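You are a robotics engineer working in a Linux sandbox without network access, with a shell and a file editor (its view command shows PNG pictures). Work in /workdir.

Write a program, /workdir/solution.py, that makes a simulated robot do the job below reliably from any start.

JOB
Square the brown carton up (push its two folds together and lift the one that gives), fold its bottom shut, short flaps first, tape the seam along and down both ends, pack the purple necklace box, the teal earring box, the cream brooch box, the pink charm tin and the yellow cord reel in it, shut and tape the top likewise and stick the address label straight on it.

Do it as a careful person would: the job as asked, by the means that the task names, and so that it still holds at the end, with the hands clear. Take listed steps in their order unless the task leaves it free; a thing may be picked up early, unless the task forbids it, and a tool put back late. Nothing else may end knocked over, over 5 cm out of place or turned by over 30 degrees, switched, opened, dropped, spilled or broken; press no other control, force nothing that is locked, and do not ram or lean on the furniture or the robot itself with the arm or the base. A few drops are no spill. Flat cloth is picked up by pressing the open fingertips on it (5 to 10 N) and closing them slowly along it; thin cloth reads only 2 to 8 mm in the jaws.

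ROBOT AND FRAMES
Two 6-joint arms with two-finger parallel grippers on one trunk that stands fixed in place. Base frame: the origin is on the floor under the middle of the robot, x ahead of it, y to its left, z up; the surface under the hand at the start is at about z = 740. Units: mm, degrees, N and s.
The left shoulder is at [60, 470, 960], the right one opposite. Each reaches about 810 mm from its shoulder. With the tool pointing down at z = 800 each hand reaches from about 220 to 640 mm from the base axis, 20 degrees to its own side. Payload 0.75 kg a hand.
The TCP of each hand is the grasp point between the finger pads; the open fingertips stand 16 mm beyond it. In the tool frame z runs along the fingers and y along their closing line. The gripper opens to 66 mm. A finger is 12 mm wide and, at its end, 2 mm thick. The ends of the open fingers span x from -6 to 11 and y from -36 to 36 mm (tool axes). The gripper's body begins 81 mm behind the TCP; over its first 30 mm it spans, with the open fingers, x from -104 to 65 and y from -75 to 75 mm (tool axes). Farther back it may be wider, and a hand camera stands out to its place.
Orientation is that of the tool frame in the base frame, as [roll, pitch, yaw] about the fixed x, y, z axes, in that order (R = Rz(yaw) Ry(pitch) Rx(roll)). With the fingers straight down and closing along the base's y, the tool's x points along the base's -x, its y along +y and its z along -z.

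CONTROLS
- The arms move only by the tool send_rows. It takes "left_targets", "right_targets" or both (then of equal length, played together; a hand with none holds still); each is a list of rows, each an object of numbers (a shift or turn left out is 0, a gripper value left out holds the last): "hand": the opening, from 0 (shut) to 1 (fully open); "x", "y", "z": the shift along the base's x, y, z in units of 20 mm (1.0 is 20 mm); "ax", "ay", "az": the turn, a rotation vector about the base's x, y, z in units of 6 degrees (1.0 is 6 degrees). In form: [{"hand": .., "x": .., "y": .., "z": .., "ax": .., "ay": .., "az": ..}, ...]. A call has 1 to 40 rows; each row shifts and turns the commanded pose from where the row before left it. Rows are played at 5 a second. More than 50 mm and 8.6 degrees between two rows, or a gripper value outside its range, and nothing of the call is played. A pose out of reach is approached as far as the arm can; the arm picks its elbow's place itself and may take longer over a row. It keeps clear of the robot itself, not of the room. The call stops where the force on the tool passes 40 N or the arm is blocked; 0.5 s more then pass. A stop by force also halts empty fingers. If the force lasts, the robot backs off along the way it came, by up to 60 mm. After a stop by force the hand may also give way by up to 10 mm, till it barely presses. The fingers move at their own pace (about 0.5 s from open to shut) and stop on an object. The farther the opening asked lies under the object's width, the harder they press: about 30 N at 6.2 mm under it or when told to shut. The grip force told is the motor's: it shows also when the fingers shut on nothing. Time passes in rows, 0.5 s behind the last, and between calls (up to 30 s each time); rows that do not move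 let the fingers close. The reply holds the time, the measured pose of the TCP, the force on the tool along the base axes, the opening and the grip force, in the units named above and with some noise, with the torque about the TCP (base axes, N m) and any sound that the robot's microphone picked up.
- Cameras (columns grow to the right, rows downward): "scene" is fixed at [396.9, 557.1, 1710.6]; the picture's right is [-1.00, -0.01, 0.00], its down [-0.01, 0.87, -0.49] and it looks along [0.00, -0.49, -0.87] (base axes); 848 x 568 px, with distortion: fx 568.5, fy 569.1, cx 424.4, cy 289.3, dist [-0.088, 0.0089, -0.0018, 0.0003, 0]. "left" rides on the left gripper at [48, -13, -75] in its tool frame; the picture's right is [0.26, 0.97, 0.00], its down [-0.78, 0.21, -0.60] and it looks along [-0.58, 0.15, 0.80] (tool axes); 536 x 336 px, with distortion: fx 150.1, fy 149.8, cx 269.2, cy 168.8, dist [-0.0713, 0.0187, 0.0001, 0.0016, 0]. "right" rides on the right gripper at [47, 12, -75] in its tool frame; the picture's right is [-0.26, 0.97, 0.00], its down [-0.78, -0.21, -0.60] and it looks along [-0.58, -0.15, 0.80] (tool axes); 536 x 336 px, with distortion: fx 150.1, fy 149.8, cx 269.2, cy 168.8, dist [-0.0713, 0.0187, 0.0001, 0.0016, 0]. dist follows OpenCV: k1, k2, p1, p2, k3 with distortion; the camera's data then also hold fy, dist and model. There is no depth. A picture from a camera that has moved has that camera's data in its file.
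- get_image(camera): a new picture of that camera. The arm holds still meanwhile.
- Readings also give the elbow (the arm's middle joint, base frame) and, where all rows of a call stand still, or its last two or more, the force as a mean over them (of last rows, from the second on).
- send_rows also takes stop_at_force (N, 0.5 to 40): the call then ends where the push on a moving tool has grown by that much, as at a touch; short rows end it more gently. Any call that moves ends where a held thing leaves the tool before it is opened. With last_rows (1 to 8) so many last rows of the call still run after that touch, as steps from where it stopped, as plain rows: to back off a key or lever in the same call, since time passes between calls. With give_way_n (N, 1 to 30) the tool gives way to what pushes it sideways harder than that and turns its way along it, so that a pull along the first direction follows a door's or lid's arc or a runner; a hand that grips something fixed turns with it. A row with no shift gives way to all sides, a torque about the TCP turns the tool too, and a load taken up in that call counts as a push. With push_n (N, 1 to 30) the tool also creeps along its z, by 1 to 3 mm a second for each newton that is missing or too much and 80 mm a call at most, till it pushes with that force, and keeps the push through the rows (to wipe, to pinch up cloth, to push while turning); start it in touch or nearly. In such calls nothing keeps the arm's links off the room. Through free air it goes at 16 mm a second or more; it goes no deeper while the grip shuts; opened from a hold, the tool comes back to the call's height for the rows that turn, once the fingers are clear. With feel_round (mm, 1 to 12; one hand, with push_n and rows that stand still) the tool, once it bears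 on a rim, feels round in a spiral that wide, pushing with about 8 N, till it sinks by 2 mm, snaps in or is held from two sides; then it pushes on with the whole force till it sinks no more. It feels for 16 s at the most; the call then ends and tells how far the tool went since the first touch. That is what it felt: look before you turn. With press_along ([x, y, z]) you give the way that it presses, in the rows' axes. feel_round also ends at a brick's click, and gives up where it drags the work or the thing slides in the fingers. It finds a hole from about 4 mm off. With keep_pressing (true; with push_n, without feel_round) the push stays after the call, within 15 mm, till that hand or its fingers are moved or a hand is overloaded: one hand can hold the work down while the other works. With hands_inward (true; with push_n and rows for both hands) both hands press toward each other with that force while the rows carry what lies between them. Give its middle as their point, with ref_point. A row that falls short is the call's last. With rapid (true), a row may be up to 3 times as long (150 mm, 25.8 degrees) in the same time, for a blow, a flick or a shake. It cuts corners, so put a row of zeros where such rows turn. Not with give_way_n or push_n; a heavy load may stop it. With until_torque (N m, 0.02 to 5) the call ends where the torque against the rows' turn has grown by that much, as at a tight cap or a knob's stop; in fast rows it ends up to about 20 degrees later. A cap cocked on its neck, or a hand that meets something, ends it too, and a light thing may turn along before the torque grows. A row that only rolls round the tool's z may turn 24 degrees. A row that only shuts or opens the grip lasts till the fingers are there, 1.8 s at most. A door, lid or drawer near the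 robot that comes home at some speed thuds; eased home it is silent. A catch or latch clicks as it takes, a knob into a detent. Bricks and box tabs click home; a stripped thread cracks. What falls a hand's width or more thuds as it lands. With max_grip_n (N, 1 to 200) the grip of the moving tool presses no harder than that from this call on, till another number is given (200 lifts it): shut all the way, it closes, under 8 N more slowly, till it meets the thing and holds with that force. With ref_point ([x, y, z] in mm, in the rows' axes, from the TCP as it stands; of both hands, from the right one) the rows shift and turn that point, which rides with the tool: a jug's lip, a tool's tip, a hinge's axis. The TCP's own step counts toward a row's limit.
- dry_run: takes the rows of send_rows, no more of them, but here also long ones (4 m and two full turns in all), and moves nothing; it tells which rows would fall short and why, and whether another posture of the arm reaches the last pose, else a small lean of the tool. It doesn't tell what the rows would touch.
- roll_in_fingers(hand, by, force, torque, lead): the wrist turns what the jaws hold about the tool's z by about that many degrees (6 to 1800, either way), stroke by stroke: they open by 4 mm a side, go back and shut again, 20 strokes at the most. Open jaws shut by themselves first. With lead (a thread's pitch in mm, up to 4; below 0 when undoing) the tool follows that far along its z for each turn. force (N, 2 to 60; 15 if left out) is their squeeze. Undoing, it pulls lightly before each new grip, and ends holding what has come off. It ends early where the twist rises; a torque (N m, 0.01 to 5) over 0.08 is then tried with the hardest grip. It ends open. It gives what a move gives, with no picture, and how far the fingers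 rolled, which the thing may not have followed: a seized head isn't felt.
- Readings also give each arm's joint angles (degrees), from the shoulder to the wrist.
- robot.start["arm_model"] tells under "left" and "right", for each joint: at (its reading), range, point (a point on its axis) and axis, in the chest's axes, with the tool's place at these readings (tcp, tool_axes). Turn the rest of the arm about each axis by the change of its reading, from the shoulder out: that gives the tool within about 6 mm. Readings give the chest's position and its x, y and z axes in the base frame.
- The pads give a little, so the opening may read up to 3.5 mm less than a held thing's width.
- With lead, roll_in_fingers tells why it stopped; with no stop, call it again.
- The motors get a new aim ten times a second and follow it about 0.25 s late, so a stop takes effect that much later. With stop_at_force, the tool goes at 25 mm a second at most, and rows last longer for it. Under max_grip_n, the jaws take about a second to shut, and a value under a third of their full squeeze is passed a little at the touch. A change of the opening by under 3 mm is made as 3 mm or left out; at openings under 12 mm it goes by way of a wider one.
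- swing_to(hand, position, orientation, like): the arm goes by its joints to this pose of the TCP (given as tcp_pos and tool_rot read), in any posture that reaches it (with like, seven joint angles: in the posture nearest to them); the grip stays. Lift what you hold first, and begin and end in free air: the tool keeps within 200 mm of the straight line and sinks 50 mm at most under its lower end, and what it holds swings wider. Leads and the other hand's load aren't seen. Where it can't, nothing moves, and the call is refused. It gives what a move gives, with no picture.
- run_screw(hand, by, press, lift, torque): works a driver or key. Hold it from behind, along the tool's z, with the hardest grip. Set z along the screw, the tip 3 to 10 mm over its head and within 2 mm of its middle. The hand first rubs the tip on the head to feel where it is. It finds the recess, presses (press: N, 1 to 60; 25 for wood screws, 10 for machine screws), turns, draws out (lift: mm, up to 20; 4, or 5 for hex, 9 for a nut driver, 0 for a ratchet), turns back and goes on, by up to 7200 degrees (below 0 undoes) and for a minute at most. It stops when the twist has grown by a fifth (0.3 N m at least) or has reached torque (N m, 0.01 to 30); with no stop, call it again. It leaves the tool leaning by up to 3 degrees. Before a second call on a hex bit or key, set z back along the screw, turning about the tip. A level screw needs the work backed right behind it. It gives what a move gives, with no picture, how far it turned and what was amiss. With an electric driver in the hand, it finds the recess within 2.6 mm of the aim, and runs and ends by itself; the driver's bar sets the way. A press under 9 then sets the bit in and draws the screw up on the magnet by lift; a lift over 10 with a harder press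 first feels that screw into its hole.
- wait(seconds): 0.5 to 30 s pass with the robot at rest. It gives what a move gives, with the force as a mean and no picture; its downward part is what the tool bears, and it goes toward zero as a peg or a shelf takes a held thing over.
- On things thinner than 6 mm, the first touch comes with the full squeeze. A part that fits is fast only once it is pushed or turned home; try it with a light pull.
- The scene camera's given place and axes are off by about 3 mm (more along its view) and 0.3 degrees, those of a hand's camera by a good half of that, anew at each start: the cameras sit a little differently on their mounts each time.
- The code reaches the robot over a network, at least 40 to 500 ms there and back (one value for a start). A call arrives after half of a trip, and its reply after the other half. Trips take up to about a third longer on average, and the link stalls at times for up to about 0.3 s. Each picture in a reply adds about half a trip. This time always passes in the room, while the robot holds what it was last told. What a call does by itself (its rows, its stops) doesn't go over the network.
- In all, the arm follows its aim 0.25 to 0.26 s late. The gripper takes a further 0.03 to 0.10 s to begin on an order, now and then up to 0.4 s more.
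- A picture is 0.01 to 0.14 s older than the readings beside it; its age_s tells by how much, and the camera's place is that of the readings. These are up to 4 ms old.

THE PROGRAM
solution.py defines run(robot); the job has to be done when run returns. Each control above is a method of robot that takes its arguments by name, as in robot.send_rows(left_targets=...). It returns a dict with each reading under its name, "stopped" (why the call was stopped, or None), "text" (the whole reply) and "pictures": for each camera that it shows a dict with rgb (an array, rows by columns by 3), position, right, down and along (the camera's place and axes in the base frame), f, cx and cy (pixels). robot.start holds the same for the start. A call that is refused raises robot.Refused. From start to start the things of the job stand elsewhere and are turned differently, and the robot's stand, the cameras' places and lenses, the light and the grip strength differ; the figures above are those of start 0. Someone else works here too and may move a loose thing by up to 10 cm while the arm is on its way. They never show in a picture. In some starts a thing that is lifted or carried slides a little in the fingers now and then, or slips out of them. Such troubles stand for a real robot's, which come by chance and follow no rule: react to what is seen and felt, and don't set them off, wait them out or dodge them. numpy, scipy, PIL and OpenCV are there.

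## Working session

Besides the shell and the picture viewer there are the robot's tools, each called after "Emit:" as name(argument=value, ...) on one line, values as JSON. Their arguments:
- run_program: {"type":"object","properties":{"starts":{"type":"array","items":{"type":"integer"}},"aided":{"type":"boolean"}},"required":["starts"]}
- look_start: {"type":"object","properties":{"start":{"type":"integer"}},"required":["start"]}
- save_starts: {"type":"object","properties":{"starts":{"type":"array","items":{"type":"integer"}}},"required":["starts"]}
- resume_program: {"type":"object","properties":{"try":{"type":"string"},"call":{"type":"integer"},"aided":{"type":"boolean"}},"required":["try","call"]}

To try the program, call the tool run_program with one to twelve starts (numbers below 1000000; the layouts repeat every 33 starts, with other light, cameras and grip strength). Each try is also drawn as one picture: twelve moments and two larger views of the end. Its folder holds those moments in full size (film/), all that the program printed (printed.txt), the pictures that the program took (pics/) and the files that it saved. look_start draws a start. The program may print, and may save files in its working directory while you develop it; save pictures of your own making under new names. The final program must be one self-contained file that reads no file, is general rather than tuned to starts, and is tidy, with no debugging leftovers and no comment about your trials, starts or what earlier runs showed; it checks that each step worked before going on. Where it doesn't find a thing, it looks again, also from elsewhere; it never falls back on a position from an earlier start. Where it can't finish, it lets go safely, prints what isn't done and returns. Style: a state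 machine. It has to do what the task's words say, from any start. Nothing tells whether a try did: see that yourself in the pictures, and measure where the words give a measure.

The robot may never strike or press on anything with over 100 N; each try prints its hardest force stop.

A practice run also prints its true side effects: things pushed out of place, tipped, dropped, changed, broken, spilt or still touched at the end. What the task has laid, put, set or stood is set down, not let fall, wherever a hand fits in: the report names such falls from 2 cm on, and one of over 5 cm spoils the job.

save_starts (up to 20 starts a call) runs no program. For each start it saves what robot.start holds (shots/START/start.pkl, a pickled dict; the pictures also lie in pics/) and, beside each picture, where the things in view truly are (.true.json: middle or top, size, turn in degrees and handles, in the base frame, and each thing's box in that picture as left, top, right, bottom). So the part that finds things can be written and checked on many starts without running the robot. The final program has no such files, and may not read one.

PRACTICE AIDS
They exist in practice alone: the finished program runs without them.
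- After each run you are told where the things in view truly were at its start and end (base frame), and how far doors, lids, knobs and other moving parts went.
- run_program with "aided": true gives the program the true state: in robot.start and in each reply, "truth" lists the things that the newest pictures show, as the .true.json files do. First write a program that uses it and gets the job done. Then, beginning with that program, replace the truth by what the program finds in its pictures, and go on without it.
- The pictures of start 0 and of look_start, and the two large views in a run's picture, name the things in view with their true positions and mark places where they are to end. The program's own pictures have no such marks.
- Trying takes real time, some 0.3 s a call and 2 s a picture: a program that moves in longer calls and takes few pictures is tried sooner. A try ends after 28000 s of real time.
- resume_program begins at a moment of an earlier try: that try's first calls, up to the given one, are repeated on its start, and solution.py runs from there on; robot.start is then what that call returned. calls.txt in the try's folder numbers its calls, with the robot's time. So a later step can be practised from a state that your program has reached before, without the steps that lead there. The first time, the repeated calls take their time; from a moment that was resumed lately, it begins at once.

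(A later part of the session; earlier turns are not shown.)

```bash
cd /workdir && python3 -c "
import json,pickle,numpy as np
names=set()
for i in range(33):
    T={}
    for c in ['scene','left','right']:
        for t in json.load(open(f'shots/{i}/pics/000_{c}.true.json'))['things']: T[t['name']]=t
    names|=set(T)
    s=pickle.load(open(f'shots/{i}/start.pkl','rb'))
    def f(n):
        t=T.get(n)
        if not t: return 'NA'
        return ' '.join('%d'%v for v in t['centre'][:2])+' y%d'%t.get('yaw',0)+' '+'x'.join('%d'%v for v in t['size'])
    print(i,*[f(n)+' |' for n in ['purple necklace box','teal earring box','cream brooch box','pink charm tin','yellow cord reel']], s['pictures']['left']['f'], s['arm_model']['left']['point'][1], s['chest position'])
print(names)
"

```

```text
0 355 327 y92 125x50x28 | 459 288 y92 52x46x32 | 451 381 y92 56x50x30 | 558 296 y95 48x48x35 | 551 390 y95 46x46x36 | 150.1 [60.0, 470.0, 0.0] [0.1, 0.1, 960.0]
1 630 438 y-27 125x50x28 | 545 366 y-27 52x46x32 | 630 327 y-27 56x50x30 | 504 275 y-24 48x48x35 | 589 236 y-24 46x46x36 | 150.1 [60.0, 470.0, 0.0] [0.0, -0.0, 960.0]
2 375 452 y1 125x50x28 | 335 348 y1 52x46x32 | 429 355 y1 56x50x30 | 342 249 y4 48x48x35 | 436 256 y4 46x46x36 | 150.1 [60.0, 470.0, 0.0] [-0.1, 0.0, 959.8]
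3 416 331 y111 125x50x28 | 527 328 y111 52x46x32 | 489 414 y111 56x50x30 | 619 368 y114 48x48x35 | 581 454 y114 46x46x36 | 150.1 [60.0, 470.0, 0.0] [-0.1, 0.0, 960.1]
4 348 214 y88 125x50x28 | 449 167 y88 52x46x32 | 447 261 y88 56x50x30 | 549 168 y91 48x48x35 | 547 262 y91 46x46x36 | 150.1 [60.0, 470.0, 0.0] [-0.1, 0.0, 960.0]
5 685 334 y-109 125x50x28 | 603 408 y-110 52x46x32 | 576 318 y-109 56x50x30 | 507 437 y-107 48x48x35 | 480 347 y-107 46x46x36 | 150.1 [60.0, 470.0, 0.0] [-0.0, 0.1, 960.0]
6 540 352 y-87 125x50x28 | 436 389 y-87 52x46x32 | 446 296 y-87 56x50x30 | 337 379 y-84 48x48x35 | 346 285 y-84 46x46x36 | 150.1 [60.0, 470.0, 0.0] [-0.1, -0.0, 959.9]
7 607 267 y-132 125x50x28 | 559 368 y-132 52x46x32 | 500 295 y-132 56x50x30 | 481 430 y-129 48x48x35 | 422 357 y-129 46x46x36 | 150.1 [60.0, 470.0, 0.0] [-0.0, 0.1, 959.9]
8 390 424 y67 125x50x28 | 468 345 y67 52x46x32 | 499 433 y68 56x50x30 | 562 311 y70 48x48x35 | 594 400 y70 46x46x36 | 150.1 [60.0, 470.0, 0.0] [-0.1, 0.2, 959.9]
9 665 303 y-122 125x50x28 | 600 394 y-122 52x46x32 | 555 311 y-122 56x50x30 | 512 442 y-119 48x48x35 | 467 359 y-119 46x46x36 | 150.1 [60.0, 470.0, 0.0] [0.0, -0.1, 959.9]
10 567 317 y-113 125x50x28 | 489 396 y-113 52x46x32 | 457 307 y-113 56x50x30 | 395 429 y-110 48x48x35 | 363 341 y-110 46x46x36 | 150.1 [60.0, 470.0, 0.0] [0.0, -0.2, 960.0]
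11 616 483 y-15 125x50x28 | 549 395 y-15 52x46x32 | 640 375 y-15 56x50x30 | 528 297 y-12 48x48x35 | 620 277 y-12 46x46x36 | 150.1 [60.0, 470.0, 0.0] [0.0, 0.1, 960.0]
12 556 484 y-21 125x50x28 | 479 404 y-22 52x46x32 | 568 374 y-21 56x50x30 | 447 310 y-19 48x48x35 | 536 280 y-19 46x46x36 | 150.1 [60.0, 470.0, 0.0] [0.0, -0.1, 960.0]
13 709 307 y-75 125x50x28 | 599 322 y-75 52x46x32 | 628 233 y-75 56x50x30 | 504 292 y-72 48x48x35 | 533 202 y-72 46x46x36 | 150.1 [60.0, 470.0, 0.0] [0.0, 0.1, 960.2]
14 388 464 y43 125x50x28 | 427 361 y43 52x46x32 | 492 429 y44 56x50x30 | 500 292 y46 48x48x35 | 565 360 y46 46x46x36 | 150.1 [60.0, 470.0, 0.0] [-0.3, 0.1, 960.1]
15 600 318 y-107 125x50x28 | 516 389 y-108 52x46x32 | 492 298 y-107 56x50x30 | 419 415 y-105 48x48x35 | 395 324 y-105 46x46x36 | 150.1 [60.0, 470.0, 0.0] [0.2, 0.2, 960.0]
16 679 273 y-123 125x50x28 | 616 365 y-123 52x46x32 | 569 284 y-123 56x50x30 | 530 415 y-120 48x48x35 | 483 334 y-120 46x46x36 | 150.1 [60.0, 470.0, 0.0] [-0.2, -0.1, 960.1]
17 444 409 y42 125x50x28 | 482 304 y42 52x46x32 | 548 371 y42 56x50x30 | 553 234 y45 48x48x35 | 619 301 y45 46x46x36 | 150.1 [60.0, 470.0, 0.0] [0.1, 0.0, 959.9]
18 447 338 y89 125x50x28 | 548 293 y89 52x46x32 | 545 387 y89 56x50x30 | 648 296 y92 48x48x35 | 645 390 y92 46x46x36 | 150.1 [60.0, 470.0, 0.0] [-0.1, 0.0, 960.0]
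19 587 228 y169 125x50x28 | 648 321 y169 52x46x32 | 555 333 y169 56x50x30 | 661 420 y172 48x48x35 | 568 432 y172 46x46x36 | 150.1 [60.0, 470.0, 0.0] [0.0, -0.1, 960.0]
20 668 271 y-120 125x50x28 | 601 359 y-120 52x46x32 | 558 276 y-120 56x50x30 | 512 405 y-117 48x48x35 | 469 322 y-117 46x46x36 | 150.1 [60.0, 470.0, 0.0] [0.0, 0.0, 959.9]
21 336 312 y116 125x50x28 | 446 318 y116 52x46x32 | 401 400 y116 56x50x30 | 534 366 y119 48x48x35 | 489 448 y119 46x46x36 | 150.1 [60.0, 470.0, 0.0] [-0.1, 0.1, 959.9]
22 601 398 y-83 125x50x28 | 494 428 y-83 52x46x32 | 510 335 y-83 56x50x30 | 396 411 y-80 48x48x35 | 412 318 y-80 46x46x36 | 150.1 [60.0, 470.0, 0.0] [-0.1, 0.1, 959.9]
23 641 285 y-104 125x50x28 | 552 352 y-105 52x46x32 | 534 260 y-104 56x50x30 | 454 372 y-102 48x48x35 | 436 280 y-102 46x46x36 | 150.1 [60.0, 470.0, 0.0] [-0.1, -0.1, 960.1]
24 536 259 y-120 125x50x28 | 469 347 y-120 52x46x32 | 426 263 y-120 56x50x30 | 380 392 y-117 48x48x35 | 337 309 y-117 46x46x36 | 150.1 [60.0, 470.0, 0.0] [-0.2, -0.0, 959.9]
25 475 350 y100 125x50x28 | 583 326 y100 52x46x32 | 561 418 y101 56x50x30 | 680 349 y103 48x48x35 | 659 441 y103 46x46x36 | 150.1 [60.0, 470.0, 0.0] [0.0, -0.0, 960.0]
26 537 235 y164 125x50x28 | 606 322 y164 52x46x32 | 514 342 y165 56x50x30 | 628 419 y167 48x48x35 | 536 440 y167 46x46x36 | 150.1 [60.0, 470.0, 0.0] [0.0, -0.1, 960.0]
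27 358 336 y54 125x50x28 | 415 241 y54 52x46x32 | 467 319 y54 56x50x30 | 499 186 y57 48x48x35 | 550 264 y57 46x46x36 | 150.1 [60.0, 470.0, 0.0] [0.0, 0.2, 959.9]
28 503 232 y-179 125x50x28 | 544 335 y-179 52x46x32 | 450 329 y-179 56x50x30 | 537 435 y-176 48x48x35 | 443 428 y-176 46x46x36 | 150.1 [60.0, 470.0, 0.0] [0.0, 0.0, 959.9]
29 437 268 y133 125x50x28 | 541 307 y133 52x46x32 | 473 372 y133 56x50x30 | 610 379 y136 48x48x35 | 543 444 y136 46x46x36 | 150.1 [60.0, 470.0, 0.0] [-0.1, 0.0, 960.0]
30 476 332 y113 125x50x28 | 587 332 y113 52x46x32 | 546 417 y113 56x50x30 | 677 376 y116 48x48x35 | 636 461 y116 46x46x36 | 150.1 [60.0, 470.0, 0.0] [0.0, 0.0, 960.0]
31 527 505 y1 125x50x28 | 486 402 y1 52x46x32 | 580 408 y1 56x50x30 | 493 302 y4 48x48x35 | 586 309 y4 46x46x36 | 150.1 [60.0, 470.0, 0.0] [0.0, -0.1, 960.0]
32 459 483 y22 125x50x28 | 458 372 y22 52x46x32 | 543 412 y22 56x50x30 | 501 282 y25 48x48x35 | 586 322 y25 46x46x36 | 150.1 [60.0, 470.0, 0.0] [-0.1, 0.1, 959.9]
{'grey project board', 'red tape gun', 'brown carton front top flap', 'brown carton', 'purple necklace box', 'cream brooch box', 'brown carton back bottom flap', 'brown carton left wall', 'brown carton left bottom flap', 'brown carton back top flap', 'teal earring box', 'brown carton left top flap', 'address label', 'brown carton back wall', 'brown carton inside', 'yellow cord reel', 'brown carton right bottom flap', 'brown carton front bottom flap', 'pink charm tin'}
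```

View /workdir/v/m1.png

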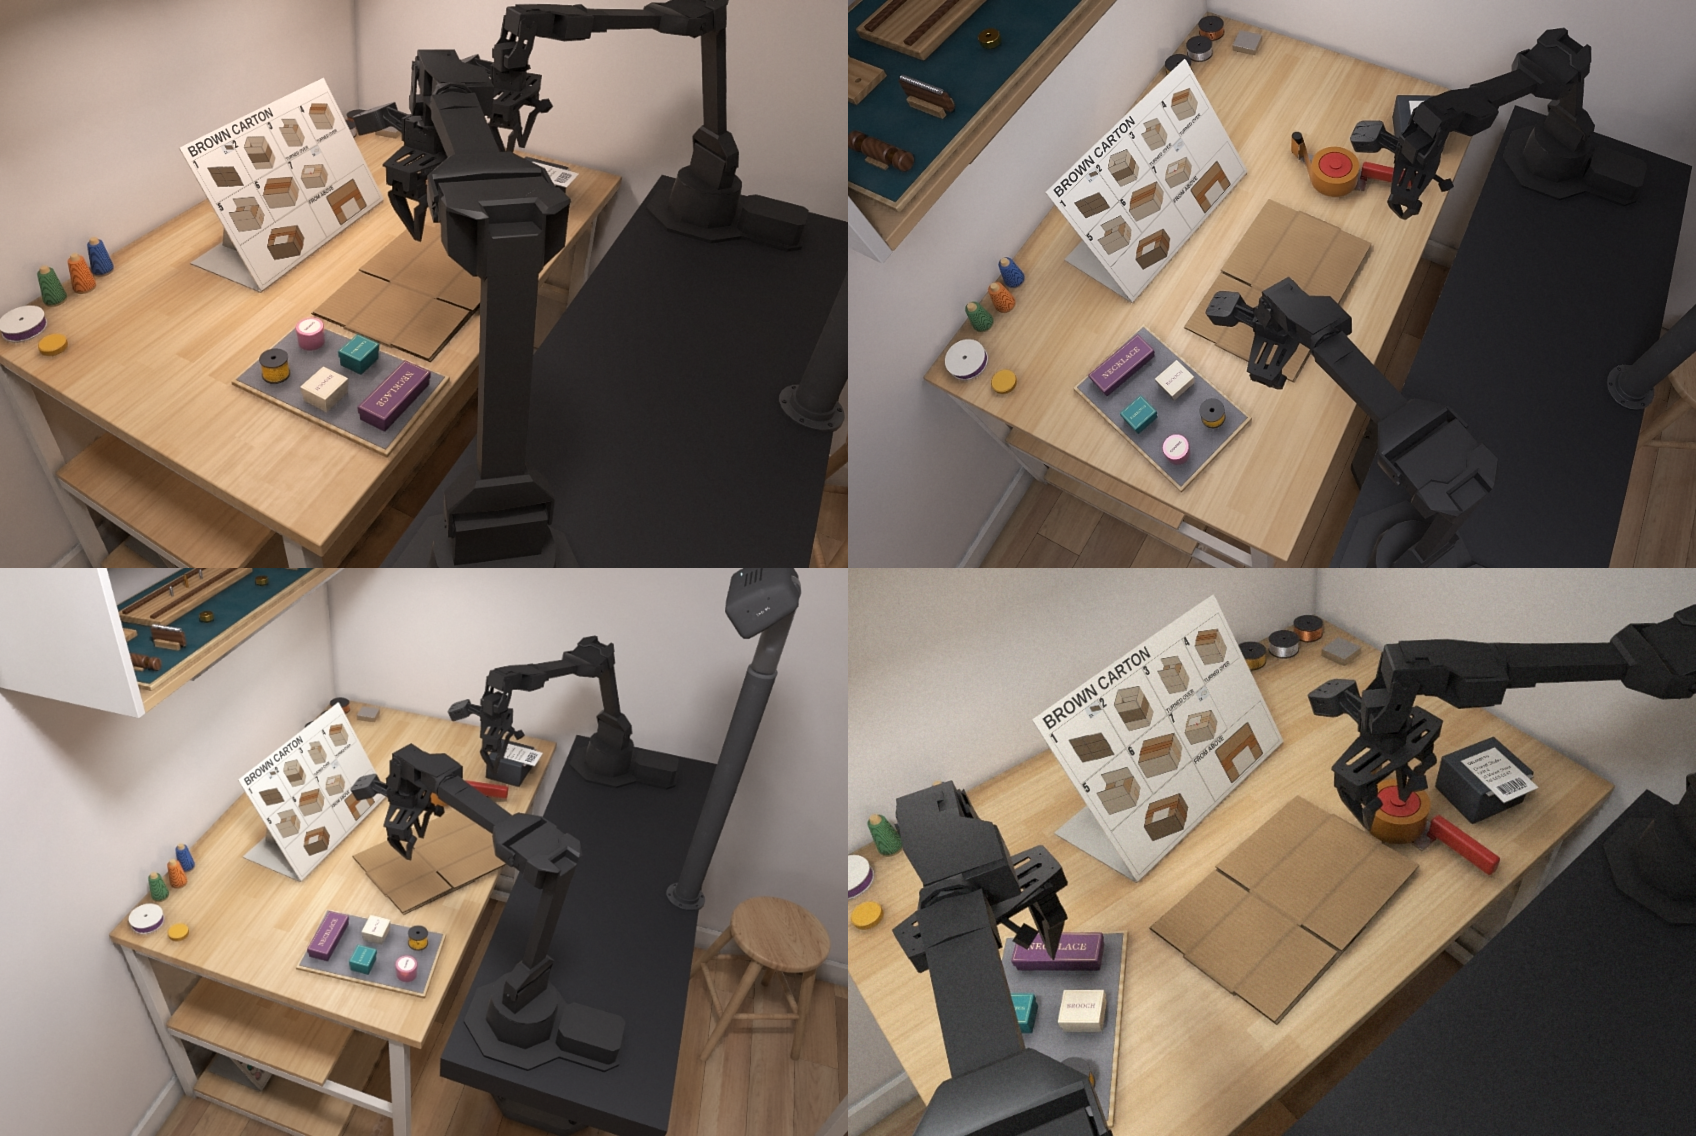

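Emit:
look_start(start=29)

```text
t: 0.0
left_tcp_pos: [370.9, 297.4, 1024.0]
left_tool_rot: [179.6, -0.5, -180.0]
left_force: [0.3, 0.5, 0.3]
left_torque: [0.04, 0.12, 0.0]
left_finger_gap: 66.1
left_gripper_force: 0.0
left_joint angles: [29.1, 0.1, 0.0, 96.8, -0.1, 83.7, 29.1]
left_elbow: [112.0, 441.2, 1259.9]
right_tcp_pos: [344.7, -81.2, 1009.3]
right_tool_rot: [-179.4, -0.5, 180.0]
right_force: [0.2, 1.0, -0.2]
right_torque: [-0.03, -0.02, 0.01]
right_finger_gap: 66.1
right_gripper_force: 0.1
right_joint angles: [53.8, 25.9, 0.0, 63.1, 0.0, 91.8, 53.7]
right_elbow: [169.0, -321.0, 1204.0]
chest position: [-0.1, 0.0, 960.0]
chest axes: [[1.0, 0.0004, 0.0], [-0.0004, 1.0, 0.0], [0.0, 0.0, 1.0]]
pictures: runs/003_start29/pics/000_scene.png, runs/003_start29/pics/000_right.png, runs/003_start29/pics/000_left.png
```

View /workdir/runs/003_start29/pics/000_scene.png

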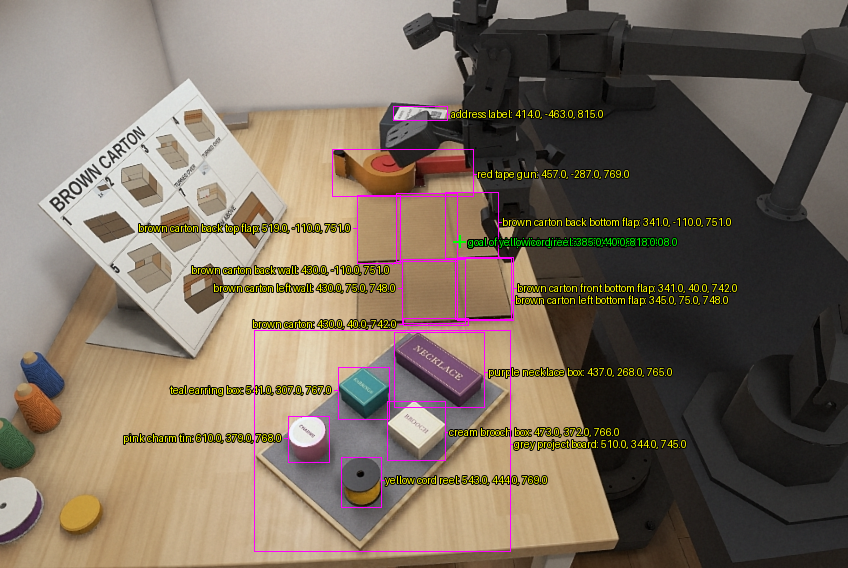

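```bash
cd /workdir; python3 -c "
import json,pickle,numpy as np
seen=set()
for i in range(40):
    for c in ['scene','left','right']:
        for t in json.load(open(f'shots/{i}/pics/000_{c}.true.json'))['things']:
            if t['name'] in ('brown carton inside','brown carton left top flap','brown carton right bottom flap','red tape gun','address label') and (t['name'] not in seen or t['name']=='red tape gun'):
                seen.add(t['name']); print(i,c,t)
"; ls runs runs/*
```

```text
0 scene {'name': 'address label', 'centre': [405.0, -452.0, 815.0], 'size': [76.0, 114.0, 0.0], 'yaw': -93.0, 'tilt': 0, 'foot_top_z': [814.0, 816.0], 'box': [397, 82, 449, 107]}
0 scene {'name': 'red tape gun', 'centre': [450.0, -293.0, 769.0], 'size': [307.0, 125.0, 58.0], 'yaw': -3.0, 'tilt': 0, 'foot_top_z': [740.0, 798.0], 'handles': [[356.0, -305.0, 769.0]], 'box': [333, 128, 472, 190]}
0 left {'name': 'red tape gun', 'centre': [450.0, -293.0, 769.0], 'size': [307.0, 125.0, 58.0], 'yaw': -3.0, 'tilt': 0, 'foot_top_z': [740.0, 798.0], 'handles': [[356.0, -305.0, 769.0]], 'box': [-337, -207, 73, 109]}
0 right {'name': 'red tape gun', 'centre': [450.0, -293.0, 769.0], 'size': [307.0, 125.0, 58.0], 'yaw': -3.0, 'tilt': 0, 'foot_top_z': [740.0, 798.0], 'handles': [[356.0, -305.0, 769.0]], 'box': [137, 113, 225, 206]}
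1 scene {'name': 'brown carton inside', 'top': [368.0, 19.0, 818.0], 'size': [208.0, 138.0], 'yaw': -78.0}
1 scene {'name': 'brown carton left top flap', 'centre': [488.0, 80.0, 748.0], 'handles': [[517.0, 86.0, 748.0]], 'moves': 'turns', 'axis': [-0.2, 0.98, -0.03], 'pivot': [450.0, 72.0, 748.0], 'now': 0.0, 'shut_open': [90.0, 0.0], 'box': [365, 298, 441, 360]}
6 scene {'name': 'brown carton right bottom flap', 'centre': [281.0, -57.0, 744.0], 'handles': [[270.0, -20.0, 744.0]], 'moves': 'turns', 'axis': [0.58, 0.82, -0.03], 'pivot': [312.0, -79.0, 744.0], 'now': -0.0, 'shut_open': [90.0, 0.0], 'box': [476, 296, 506, 311]}
7 scene {'name': 'red tape gun', 'centre': [425.0, -317.0, 769.0], 'size': [307.0, 125.0, 58.0], 'yaw': -1.0, 'tilt': 0, 'foot_top_z': [740.0, 798.0], 'handles': [[331.0, -332.0, 769.0]], 'box': [520, 196, 652, 307]}
7 left {'name': 'red tape gun', 'centre': [425.0, -317.0, 769.0], 'size': [307.0, 125.0, 58.0], 'yaw': -1.0, 'tilt': 0, 'foot_top_z': [740.0, 798.0], 'handles': [[331.0, -332.0, 769.0]], 'box': [-260, -79, -77, 81]}
7 right {'name': 'red tape gun', 'centre': [425.0, -317.0, 769.0], 'size': [307.0, 125.0, 58.0], 'yaw': -1.0, 'tilt': 0, 'foot_top_z': [740.0, 798.0], 'handles': [[331.0, -332.0, 769.0]], 'box': [147, 78, 231, 174]}
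29 scene {'name': 'red tape gun', 'centre': [457.0, -287.0, 769.0], 'size': [307.0, 125.0, 58.0], 'yaw': 2.0, 'tilt': 0, 'foot_top_z': [740.0, 798.0], 'handles': [[364.0, -308.0, 769.0]], 'box': [332, 149, 473, 196]}
29 left {'name': 'red tape gun', 'centre': [457.0, -287.0, 769.0], 'size': [307.0, 125.0, 58.0], 'yaw': 2.0, 'tilt': 0, 'foot_top_z': [740.0, 798.0], 'handles': [[364.0, -308.0, 769.0]], 'box': [-222, -5, 24, 130]}
29 right {'name': 'red tape gun', 'centre': [457.0, -287.0, 769.0], 'size': [307.0, 125.0, 58.0], 'yaw': 2.0, 'tilt': 0, 'foot_top_z': [740.0, 798.0], 'handles': [[364.0, -308.0, 769.0]], 'box': [151, 93, 233, 188]}
runs:
003_start29

runs/003_start29:
pics
```

```bash
cd /workdir && cat > solution.py <<'EOF'
import os, sys, time, json
import numpy as np
def run(robot):
    print(os.getcwd(), os.listdir('.'), sys.argv)
    print([k for k in robot.start])
    def show(r):
        print({k:v for k,v in r.items() if k not in('pictures','text','truth') and ('right' in k or k in('t','stopped'))}, list(r.get('pictures',{})), [t['name'] for t in r.get('truth',[])])
    t=time.time()
    r=robot.send_rows(right_targets=[{}]*2); show(r); print(r['text']); print(time.time()-t)
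    r=robot.send_rows(right_targets=[{'x':0}]*2); show(r); print(time.time()-t)
    r=robot.send_rows(right_targets=[{'y':-1}]*5); show(r); print(time.time()-t)
    r=robot.send_rows(right_targets=[{'x':0}]*2); show(r); print(time.time()-t)
    r=robot.send_rows(right_targets=[{'z':-1}]*5); show(r); print(time.time()-t)
    r=robot.send_rows(right_targets=[{'x':0}]*2); show(r); print(time.time()-t)
    r=robot.send_rows(right_targets=[{'z':1}]*5); show(r); print(time.time()-t)
    r=robot.send_rows(right_targets=[{'x':0}]*2); show(r); print(time.time()-t)
    r=robot.send_rows(right_targets=[{'y':1}]*5); show(r); print(time.time()-t)
    for i in range(4):
        r=robot.send_rows(right_targets=[{'x':0.1}]); show(r)
    r=robot.send_rows(right_targets=[{'x':0}]*40); show(r); print(time.time()-t)
    r=robot.dry_run(right_targets=[{'x':1}]*30); print(r); print(time.time()-t)
    r=robot.get_image(camera='right'); show(r); print(r['text']); print(time.time()-t)
    r=robot.get_image(camera='scene'); show(r); print(time.time()-t)
    r=robot.wait(seconds=1); show(r); print(r['text']);print(time.time()-t)
EOF
```

```text
(no output)
```

Emit:
run_program(starts=[0], aided=true)

```text
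start 0: the program ran to its end; ended at 30 s after 18 calls; force stops 0; side effects: none; picture: runs/004_start0/film.png
truly, at the start (base frame, mm): brown carton middle [484.0, 89.0, 742.0], turned -87.0 degrees; purple necklace box middle [355.0, 327.0, 765.0], turned 92.0 degrees; teal earring box middle [459.0, 288.0, 767.0], turned 92.0 degrees; cream brooch box middle [451.0, 381.0, 766.0], turned 92.0 degrees; pink charm tin middle [558.0, 296.0, 768.0], turned 95.0 degrees; yellow cord reel middle [551.0, 390.0, 769.0], turned 95.0 degrees; address label middle [405.0, -452.0, 815.0], turned -93.0 degrees; brown carton back bottom flap middle [402.0, -65.0, 751.0], turned to 0.0 degrees (shut 90.0, open 0.0); brown carton back wall middle [491.0, -61.0, 751.0], turned to 178.0 degrees (shut 90.0, open 0.0); brown carton front bottom flap middle [396.0, 85.0, 742.0], turned to 0.0 degrees (shut 90.0, open 0.0); brown carton left bottom flap middle [398.0, 120.0, 748.0], turned to 0.0 degrees (shut 90.0, open 0.0); brown carton back top flap middle [580.0, -57.0, 751.0], turned to 0.0 degrees (shut 90.0, open 0.0); brown carton left wall middle [483.0, 124.0, 748.0], turned to 2.0 degrees (shut 90.0, open 0.0); red tape gun middle [450.0, -293.0, 769.0], turned -3.0 degrees; grey project board middle [460.0, 336.0, 745.0], turned 95.0 degrees; brown carton front top flap middle [573.0, 92.0, 742.0], turned to 0.0 degrees (shut 90.0, open 0.0)
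truly, at the end (base frame, mm): brown carton middle [484.0, 89.0, 742.0], turned -87.0 degrees; purple necklace box middle [355.0, 327.0, 765.0], turned 92.0 degrees; brown carton inside top [440.0, 87.0, 818.0], turned -87.0 degrees; teal earring box middle [459.0, 288.0, 767.0], turned 92.0 degrees; cream brooch box middle [451.0, 381.0, 766.0], turned 92.0 degrees; pink charm tin middle [558.0, 296.0, 768.0], turned 95.0 degrees; yellow cord reel middle [551.0, 390.0, 769.0], turned 95.0 degrees; address label middle [405.0, -452.0, 815.0], turned -93.0 degrees; brown carton back bottom flap middle [402.0, -65.0, 751.0], turned to 0.0 degrees (shut 90.0, open 0.0); brown carton back wall middle [491.0, -61.0, 751.0], turned to 178.0 degrees (shut 90.0, open 0.0); brown carton front bottom flap middle [396.0, 85.0, 742.0], turned to 0.0 degrees (shut 90.0, open 0.0); brown carton left bottom flap middle [398.0, 120.0, 748.0], turned to 0.0 degrees (shut 90.0, open 0.0); brown carton back top flap middle [580.0, -57.0, 751.0], turned to 0.0 degrees (shut 90.0, open 0.0); brown carton left wall middle [483.0, 124.0, 748.0], turned to 2.0 degrees (shut 90.0, open 0.0); red tape gun middle [450.0, -293.0, 769.0], turned -3.0 degrees; grey project board middle [460.0, 336.0, 745.0], turned 95.0 degrees
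truly, parts that move: brown carton back bottom flap turns from 90 (shut) to 0 (open) degrees: 0 at the start, 0 to 0 on the way, 0 at the end; brown carton back wall turns from 90 (shut) to 0 (open) degrees: 178 at the start, 178 to 178 on the way, 178 at the end; brown carton front bottom flap turns from 90 (shut) to 0 (open) degrees: 0 at the start, 0 to 0 on the way, 0 at the end; brown carton left bottom flap turns from 90 (shut) to 0 (open) degrees: 0 at the start, 0 to 0 on the way, 0 at the end; brown carton back top flap turns from 90 (shut) to 0 (open) degrees: 0 at the start, 0 to 0 on the way, 0 at the end; brown carton left wall turns from 90 (shut) to 0 (open) degrees: 2 at the start, 2 to 2 on the way, 2 at the end; brown carton front top flap turns from 90 (shut) to 0 (open) degrees: 0 at the start, 0 to 0 on the way, 0 at the end
], 'pivot': [535.0, 91.0, 742.0], 'now': 0.0, 'shut_open': [90.0, 0.0]}], 'pictures': {}}
18.58816409111023
{'stopped': None} ['right'] ['brown carton', 'purple necklace box', 'brown carton inside', 'teal earring box', 'cream brooch box', 'pink charm tin', 'yellow cord reel', 'address label', 'brown carton back bottom flap', 'brown carton back wall', 'brown carton front bottom flap', 'brown carton left bottom flap', 'brown carton back top flap', 'brown carton left wall', 'red tape gun', 'grey project board']
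taken
19.218223571777344
{'stopped': None} ['scene'] ['brown carton', 'purple necklace box', 'brown carton inside', 'teal earring box', 'cream brooch box', 'pink charm tin', 'yellow cord reel', 'address label', 'brown carton back bottom flap', 'brown carton back wall', 'brown carton front bottom flap', 'brown carton left bottom flap', 'brown carton back top flap', 'brown carton left wall', 'red tape gun', 'grey project board']
20.25911784172058
{'stopped': None, 't': 29.4, 'right_tcp_pos': [353.7, -71.5, 992.3], 'right_tool_rot': [-179.9, 0.0, -179.9], 'right_force': [-11.9, -15.8, -6.1], 'right_mean force': [-12.22, -15.85, -5.77], 'right_torque': [0.32, -0.21, -0.01], 'right_finger_gap': 66.0, 'right_gripper_force': 0.0, 'right_joint angles': [53.6, 28.5, 0.0, 62.1, 0.0, 89.5, 53.5], 'right_elbow': [175.9, -313.0, 1194.7]} [] ['brown carton', 'purple necklace box', 'brown carton inside', 'teal earring box', 'cream brooch box', 'pink charm tin', 'yellow cord reel', 'address label', 'brown carton back bottom flap', 'brown carton back wall', 'brown carton front bottom flap', 'brown carton left bottom flap', 'brown carton back top flap', 'brown carton left wall', 'red tape gun', 'grey project board']
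t: 29.4
left_tcp_pos: [332.9, 253.6, 1054.0]
left_tool_rot: [179.5, -0.5, 179.9]
left_force: [3.0, -1.1, 1.7]
left_mean force: [2.19, -1.13, 1.46]
left_torque: [0.01, 0.17, 0.0]
left_finger_gap: 66.0
left_gripper_force: 0.0
left_joint angles: [38.4, -1.7, 0.0, 93.2, -0.1, 89.3, 38.3]
left_elbow: [100.0, 437.9, 1261.9]
right_tcp_pos: [353.7, -71.5, 992.3]
right_tool_rot: [-179.9, 0.0, -179.9]
right_force: [-11.9, -15.8, -6.1]
right_mean force: [-12.22, -15.85, -5.77]
right_torque: [0.32, -0.21, -0.01]
right_finger_gap: 66.0
right_gripper_force: 0.0
right_joint angles: [53.6, 28.5, 0.0, 62.1, 0.0, 89.5, 53.5]
right_elbow: [175.9, -313.0, 1194.7]
chest position: [0.1, 0.1, 960.0]
chest axes: [[1.0, 0.0, 0.0], [0.0, 1.0, 0.0], [0.0, 0.0, 1.0]]
21.50951099395752
```

```bash
cd /workdir && ls -R runs/004_start0; cat runs/004_start0/calls.txt | cut -c1-200; cut -c1-420 runs/004_start0/printed.txt | grep -v '^left\|^right\|^chest' | head -40
```

```text
runs/004_start0:
calls.txt
film
film.png
pics
printed.txt
solution.py

runs/004_start0/film:
00_0s.png
01_5s.png
02_5s.png
03_12s.png
04_12s.png
05_17s.png
06_17s.png
07_26s.png
08_26s.png
09_27s.png
10_27s.png
11_30s.png

runs/004_start0/pics:
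000_left.json
000_left.png
000_right.json
000_right.png
000_scene.json
000_scene.png
020_right.json
020_right.png
021_scene.json
021_scene.png
1 1.1 s send_rows
2 2.3 s send_rows
3 4.2 s send_rows
4 5.4 s send_rows
5 7.3 s send_rows
6 8.5 s send_rows
7 10.3 s send_rows
8 11.6 s send_rows
9 13.4 s send_rows
10 14.4 s send_rows
11 15.4 s send_rows
12 16.4 s send_rows
13 17.5 s send_rows
14 26.3 s send_rows
15 26.6 s dry_run
16 26.9 s get_image
17 27.4 s get_image
18 29.4 s wait
['stopped', 'text', 't', 'left_tcp_pos', 'left_tool_rot', 'left_force', 'left_torque', 'left_finger_gap', 'left_gripper_force', 'left_joint angles', 'left_elbow', 'right_tcp_pos', 'right_tool_rot', 'right_force', 'right_torque', 'right_finger_gap', 'right_gripper_force', 'right_joint angles', 'right_elbow', 'chest position', 'chest axes', 'truth', 'pictures', 'arm_model']
{'stopped': None, 't': 1.1, 'right_tcp_pos': [347.4, -71.4, 987.6], 'right_tool_rot': [-179.2, -0.3, 180.0], 'right_force': [0.5, -0.3, -0.1], 'right_mean force': [0.49, -0.08, -0.52], 'right_torque': [0.08, 0.06, 0.02], 'right_finger_gap': 66.0, 'right_gripper_force': 0.0, 'right_joint angles': [54.3, 28.2, 0.0, 63.5, -0.2, 89.1, 54.3], 'right_elbow': [173.1, -312.0, 1196.0], "right joints allow a turn about the too
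t: 1.1
0.7397546768188477
{'stopped': None, 't': 2.3, 'right_tcp_pos': [347.4, -71.4, 987.6], 'right_tool_rot': [-179.2, -0.3, 180.0], 'right_force': [0.3, 0.0, 0.1], 'right_mean force': [0.56, 0.03, 0.01], 'right_torque': [0.12, 0.06, 0.04], 'right_finger_gap': 66.0, 'right_gripper_force': 0.0, 'right_joint angles': [54.3, 28.2, 0.0, 63.5, -0.2, 89.1, 54.3], 'right_elbow': [173.1, -312.0, 1196.0], "right joints allow a turn about the tool's 
1.515575885772705
{'stopped': None, 't': 4.2, 'right_tcp_pos': [347.4, -167.9, 983.2], 'right_tool_rot': [-178.6, -1.1, -179.9], 'right_force': [11.1, 13.6, 2.5], 'right_torque': [-0.27, 0.23, -0.03], 'right_finger_gap': 66.0, 'right_gripper_force': 0.2, 'right_joint angles': [46.5, 13.6, 0.0, 87.0, -0.2, 81.2, 46.4], 'right_elbow': [147.8, -376.8, 1238.0], "right joints allow a turn about the tool's z of": [120.0, -220.0]} [] ['brown
2.7980594635009766
{'stopped': None, 't': 5.4, 'right_tcp_pos': [347.9, -168.5, 983.1], 'right_tool_rot': [-178.7, -1.1, -179.9], 'right_force': [11.5, 13.7, 1.5], 'right_mean force': [11.6, 13.25, 1.89], 'right_torque': [-0.36, 0.17, -0.01], 'right_finger_gap': 66.0, 'right_gripper_force': 0.1, 'right_joint angles': [46.4, 13.5, 0.0, 87.1, -0.1, 81.2, 46.2], 'right_elbow': [147.8, -376.8, 1238.0], "right joints allow a turn about the 
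3.5612730979919434
{'stopped': None, 't': 7.3, 'right_tcp_pos': [345.6, -172.3, 898.7], 'right_tool_rot': [179.8, 0.3, -179.9], 'right_force': [1.5, 0.9, 5.4], 'right_torque': [-0.32, 0.15, 0.07], 'right_finger_gap': 66.0, 'right_gripper_force': 0.0, 'right_joint angles': [46.2, 16.5, 0.0, 99.7, -0.1, 63.5, 46.1], 'right_elbow': [157.9, -366.8, 1231.0], "right joints allow a turn about the tool's z of": [130.0, -220.0]} [] ['brown cart
5.250394344329834
{'stopped': None, 't': 8.5, 'right_tcp_pos': [345.6, -172.3, 898.2], 'right_tool_rot': [179.8, 0.3, -179.9], 'right_force': [1.3, 0.9, 6.0], 'right_mean force': [1.31, 0.95, 5.83], 'right_torque': [-0.3, 0.18, 0.03], 'right_finger_gap': 66.0, 'right_gripper_force': 0.1, 'right_joint angles': [46.2, 16.5, 0.0, 99.8, -0.1, 63.4, 46.1], 'right_elbow': [157.9, -366.8, 1231.0], "right joints allow a turn about the tool's 
6.086290597915649
{'stopped': None, 't': 10.3, 'right_tcp_pos': [345.9, -172.2, 978.4], 'right_tool_rot': [-178.5, -1.3, -179.9], 'right_force': [0.5, 1.2, -7.0], 'right_torque': [0.19, -0.26, 0.03], 'right_finger_gap': 66.0, 'right_gripper_force': 0.2, 'right_joint angles': [46.2, 13.1, 0.0, 88.6, 0.0, 80.4, 46.1], 'right_elbow': [146.9, -379.0, 1239.0], "right joints allow a turn about the tool's z of": [130.0, -220.0]} [] ['brown c
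7.308561325073242
{'stopped': None, 't': 11.6, 'right_tcp_pos': [345.7, -172.0, 979.4], 'right_tool_rot': [-178.5, -1.3, -179.9], 'right_force': [-0.5, 1.0, -8.0], 'right_mean force': [0.7, 1.57, -7.52], 'right_torque': [0.22, -0.29, 0.01], 'right_finger_gap': 66.0, 'right_gripper_force': 0.0, 'right_joint angles': [46.2, 13.1, 0.0, 88.4, 0.0, 80.6, 46.1], 'right_elbow': [146.9, -379.0, 1239.0], "right joints allow a turn about the to
8.081350088119507
{'stopped': None, 't': 13.4, 'right_tcp_pos': [347.3, -74.6, 992.1], 'right_tool_rot': [-179.9, 0.0, -180.0], 'right_force': [-11.0, -15.2, -6.1], 'right_torque': [0.23, -0.18, 0.05], 'right_finger_gap': 66.0, 'right_gripper_force': 0.0, 'right_joint angles': [54.0, 27.0, 0.0, 64.6, 0.0, 88.5, 53.9], 'right_elbow': [171.1, -316.8, 1200.0], "right joints allow a turn about the tool's z of": [120.0, -230.0]} [] ['brown
9.736976861953735
{'stopped': None, 't': 14.4, 'right_tcp_pos': [348.4, -72.0, 992.6], 'right_tool_rot': [-179.9, 0.0, -180.0], 'right_force': [-12.2, -16.6, -5.4], 'right_torque': [0.29, -0.19, -0.03], 'right_finger_gap': 66.0, 'right_gripper_force': 0.0, 'right_joint angles': [54.1, 27.6, 0.0, 63.5, 0.0, 89.0, 54.0], 'right_elbow': [173.0, -315.0, 1198.0], "right joints allow a turn about the tool's z of": [120.0, -230.0]} [] ['brow
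{'stopped': None, 't': 15.4, 'right_tcp_pos': [350.1, -72.0, 992.5], 'right_tool_rot': [-179.9, 0.0, -180.0], 'right_force': [-12.8, -15.5, -6.1], 'right_torque': [0.31, -0.18, -0.02], 'right_finger_gap': 66.0, 'right_gripper_force': 0.0, 'right_joint angles': [53.9, 27.9, 0.0, 63.0, 0.0, 89.2, 53.9], 'right_elbow': [174.0, -313.9, 1197.1], "right joints allow a turn about the tool's z of": [120.0, -220.0]} [] ['brow
{'stopped': None, 't': 16.4, 'right_tcp_pos': [351.9, -71.7, 992.4], 'right_tool_rot': [-179.9, 0.0, -180.0], 'right_force': [-13.1, -15.7, -5.4], 'right_torque': [0.3, -0.21, -0.02], 'right_finger_gap': 66.0, 'right_gripper_force': 0.1, 'right_joint angles': [53.8, 28.2, 0.0, 62.5, 0.0, 89.4, 53.7], 'right_elbow': [175.1, -312.9, 1195.9], "right joints allow a turn about the tool's z of": [120.0, -220.0]} [] ['brown
{'stopped': None, 't': 17.5, 'right_tcp_pos': [353.7, -71.5, 992.2], 'right_tool_rot': [-179.8, 0.0, -179.9], 'right_force': [-11.7, -15.6, -6.3], 'right_torque': [0.31, -0.18, -0.05], 'right_finger_gap': 66.0, 'right_gripper_force': 0.0, 'right_joint angles': [53.6, 28.5, 0.0, 62.1, 0.0, 89.5, 53.5], 'right_elbow': [175.9, -313.0, 1194.7], "right joints allow a turn about the tool's z of": [120.0, -220.0]} [] ['brow
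{'stopped': None, 't': 26.3, 'right_tcp_pos': [353.7, -71.5, 992.3], 'right_tool_rot': [-179.9, 0.0, -179.9], 'right_force': [-13.0, -15.3, -6.4], 'right_mean force': [-12.41, -15.72, -5.9], 'right_torque': [0.27, -0.18, -0.01], 'right_finger_gap': 66.0, 'right_gripper_force': 0.0, 'right_joint angles': [53.6, 28.5, 0.0, 62.1, 0.0, 89.5, 53.5], 'right_elbow': [175.9, -313.0, 1194.7], "right joints allow a turn about 
17.882486581802368
{'stopped': None, 'text': 'right hand would fall short: row 6, 7, 8, 9, 10, 11, 12, 13, 14, 15, 16, 17, 18, 19, 20, 21, 22, 23, 24, 25, 26, 27, 28, 29, 30 (row 6: the arm is stretched; short by 21.0 mm and 0.0 degrees; no clear posture reaches the last pose from here)', 'right hand would fall short': 'row 6, 7, 8, 9, 10, 11, 12, 13, 14, 15, 16, 17, 18, 19, 20, 21, 22, 23, 24, 25, 26, 27, 28, 29, 30 (row 6: the arm is
18.58816409111023
{'stopped': None} ['right'] ['brown carton', 'purple necklace box', 'brown carton inside', 'teal earring box', 'cream brooch box', 'pink charm tin', 'yellow cord reel', 'address label', 'brown carton back bottom flap', 'brown carton back wall', 'brown carton front bottom flap', 'brown carton left bottom flap', 'brown carton back top flap', 'brown carton left wall', 'red tape gun', 'grey project board']
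taken
19.218223571777344
{'stopped': None} ['scene'] ['brown carton', 'purple necklace box', 'brown carton inside', 'teal earring box', 'cream brooch box', 'pink charm tin', 'yellow cord reel', 'address label', 'brown carton back bottom flap', 'brown carton back wall', 'brown carton front bottom flap', 'brown carton left bottom flap', 'brown carton back top flap', 'brown carton left wall', 'red tape gun', 'grey project board']
20.25911784172058
{'stopped': None, 't': 29.4, 'right_tcp_pos': [353.7, -71.5, 992.3], 'right_tool_rot': [-179.9, 0.0, -179.9], 'right_force': [-11.9, -15.8, -6.1], 'right_mean force': [-12.22, -15.85, -5.77], 'right_torque': [0.32, -0.21, -0.01], 'right_finger_gap': 66.0, 'right_gripper_force': 0.0, 'right_joint angles': [53.6, 28.5, 0.0, 62.1, 0.0, 89.5, 53.5], 'right_elbow': [175.9, -313.0, 1194.7]} [] ['brown carton', 'purple neck
t: 29.4
21.50951099395752
```

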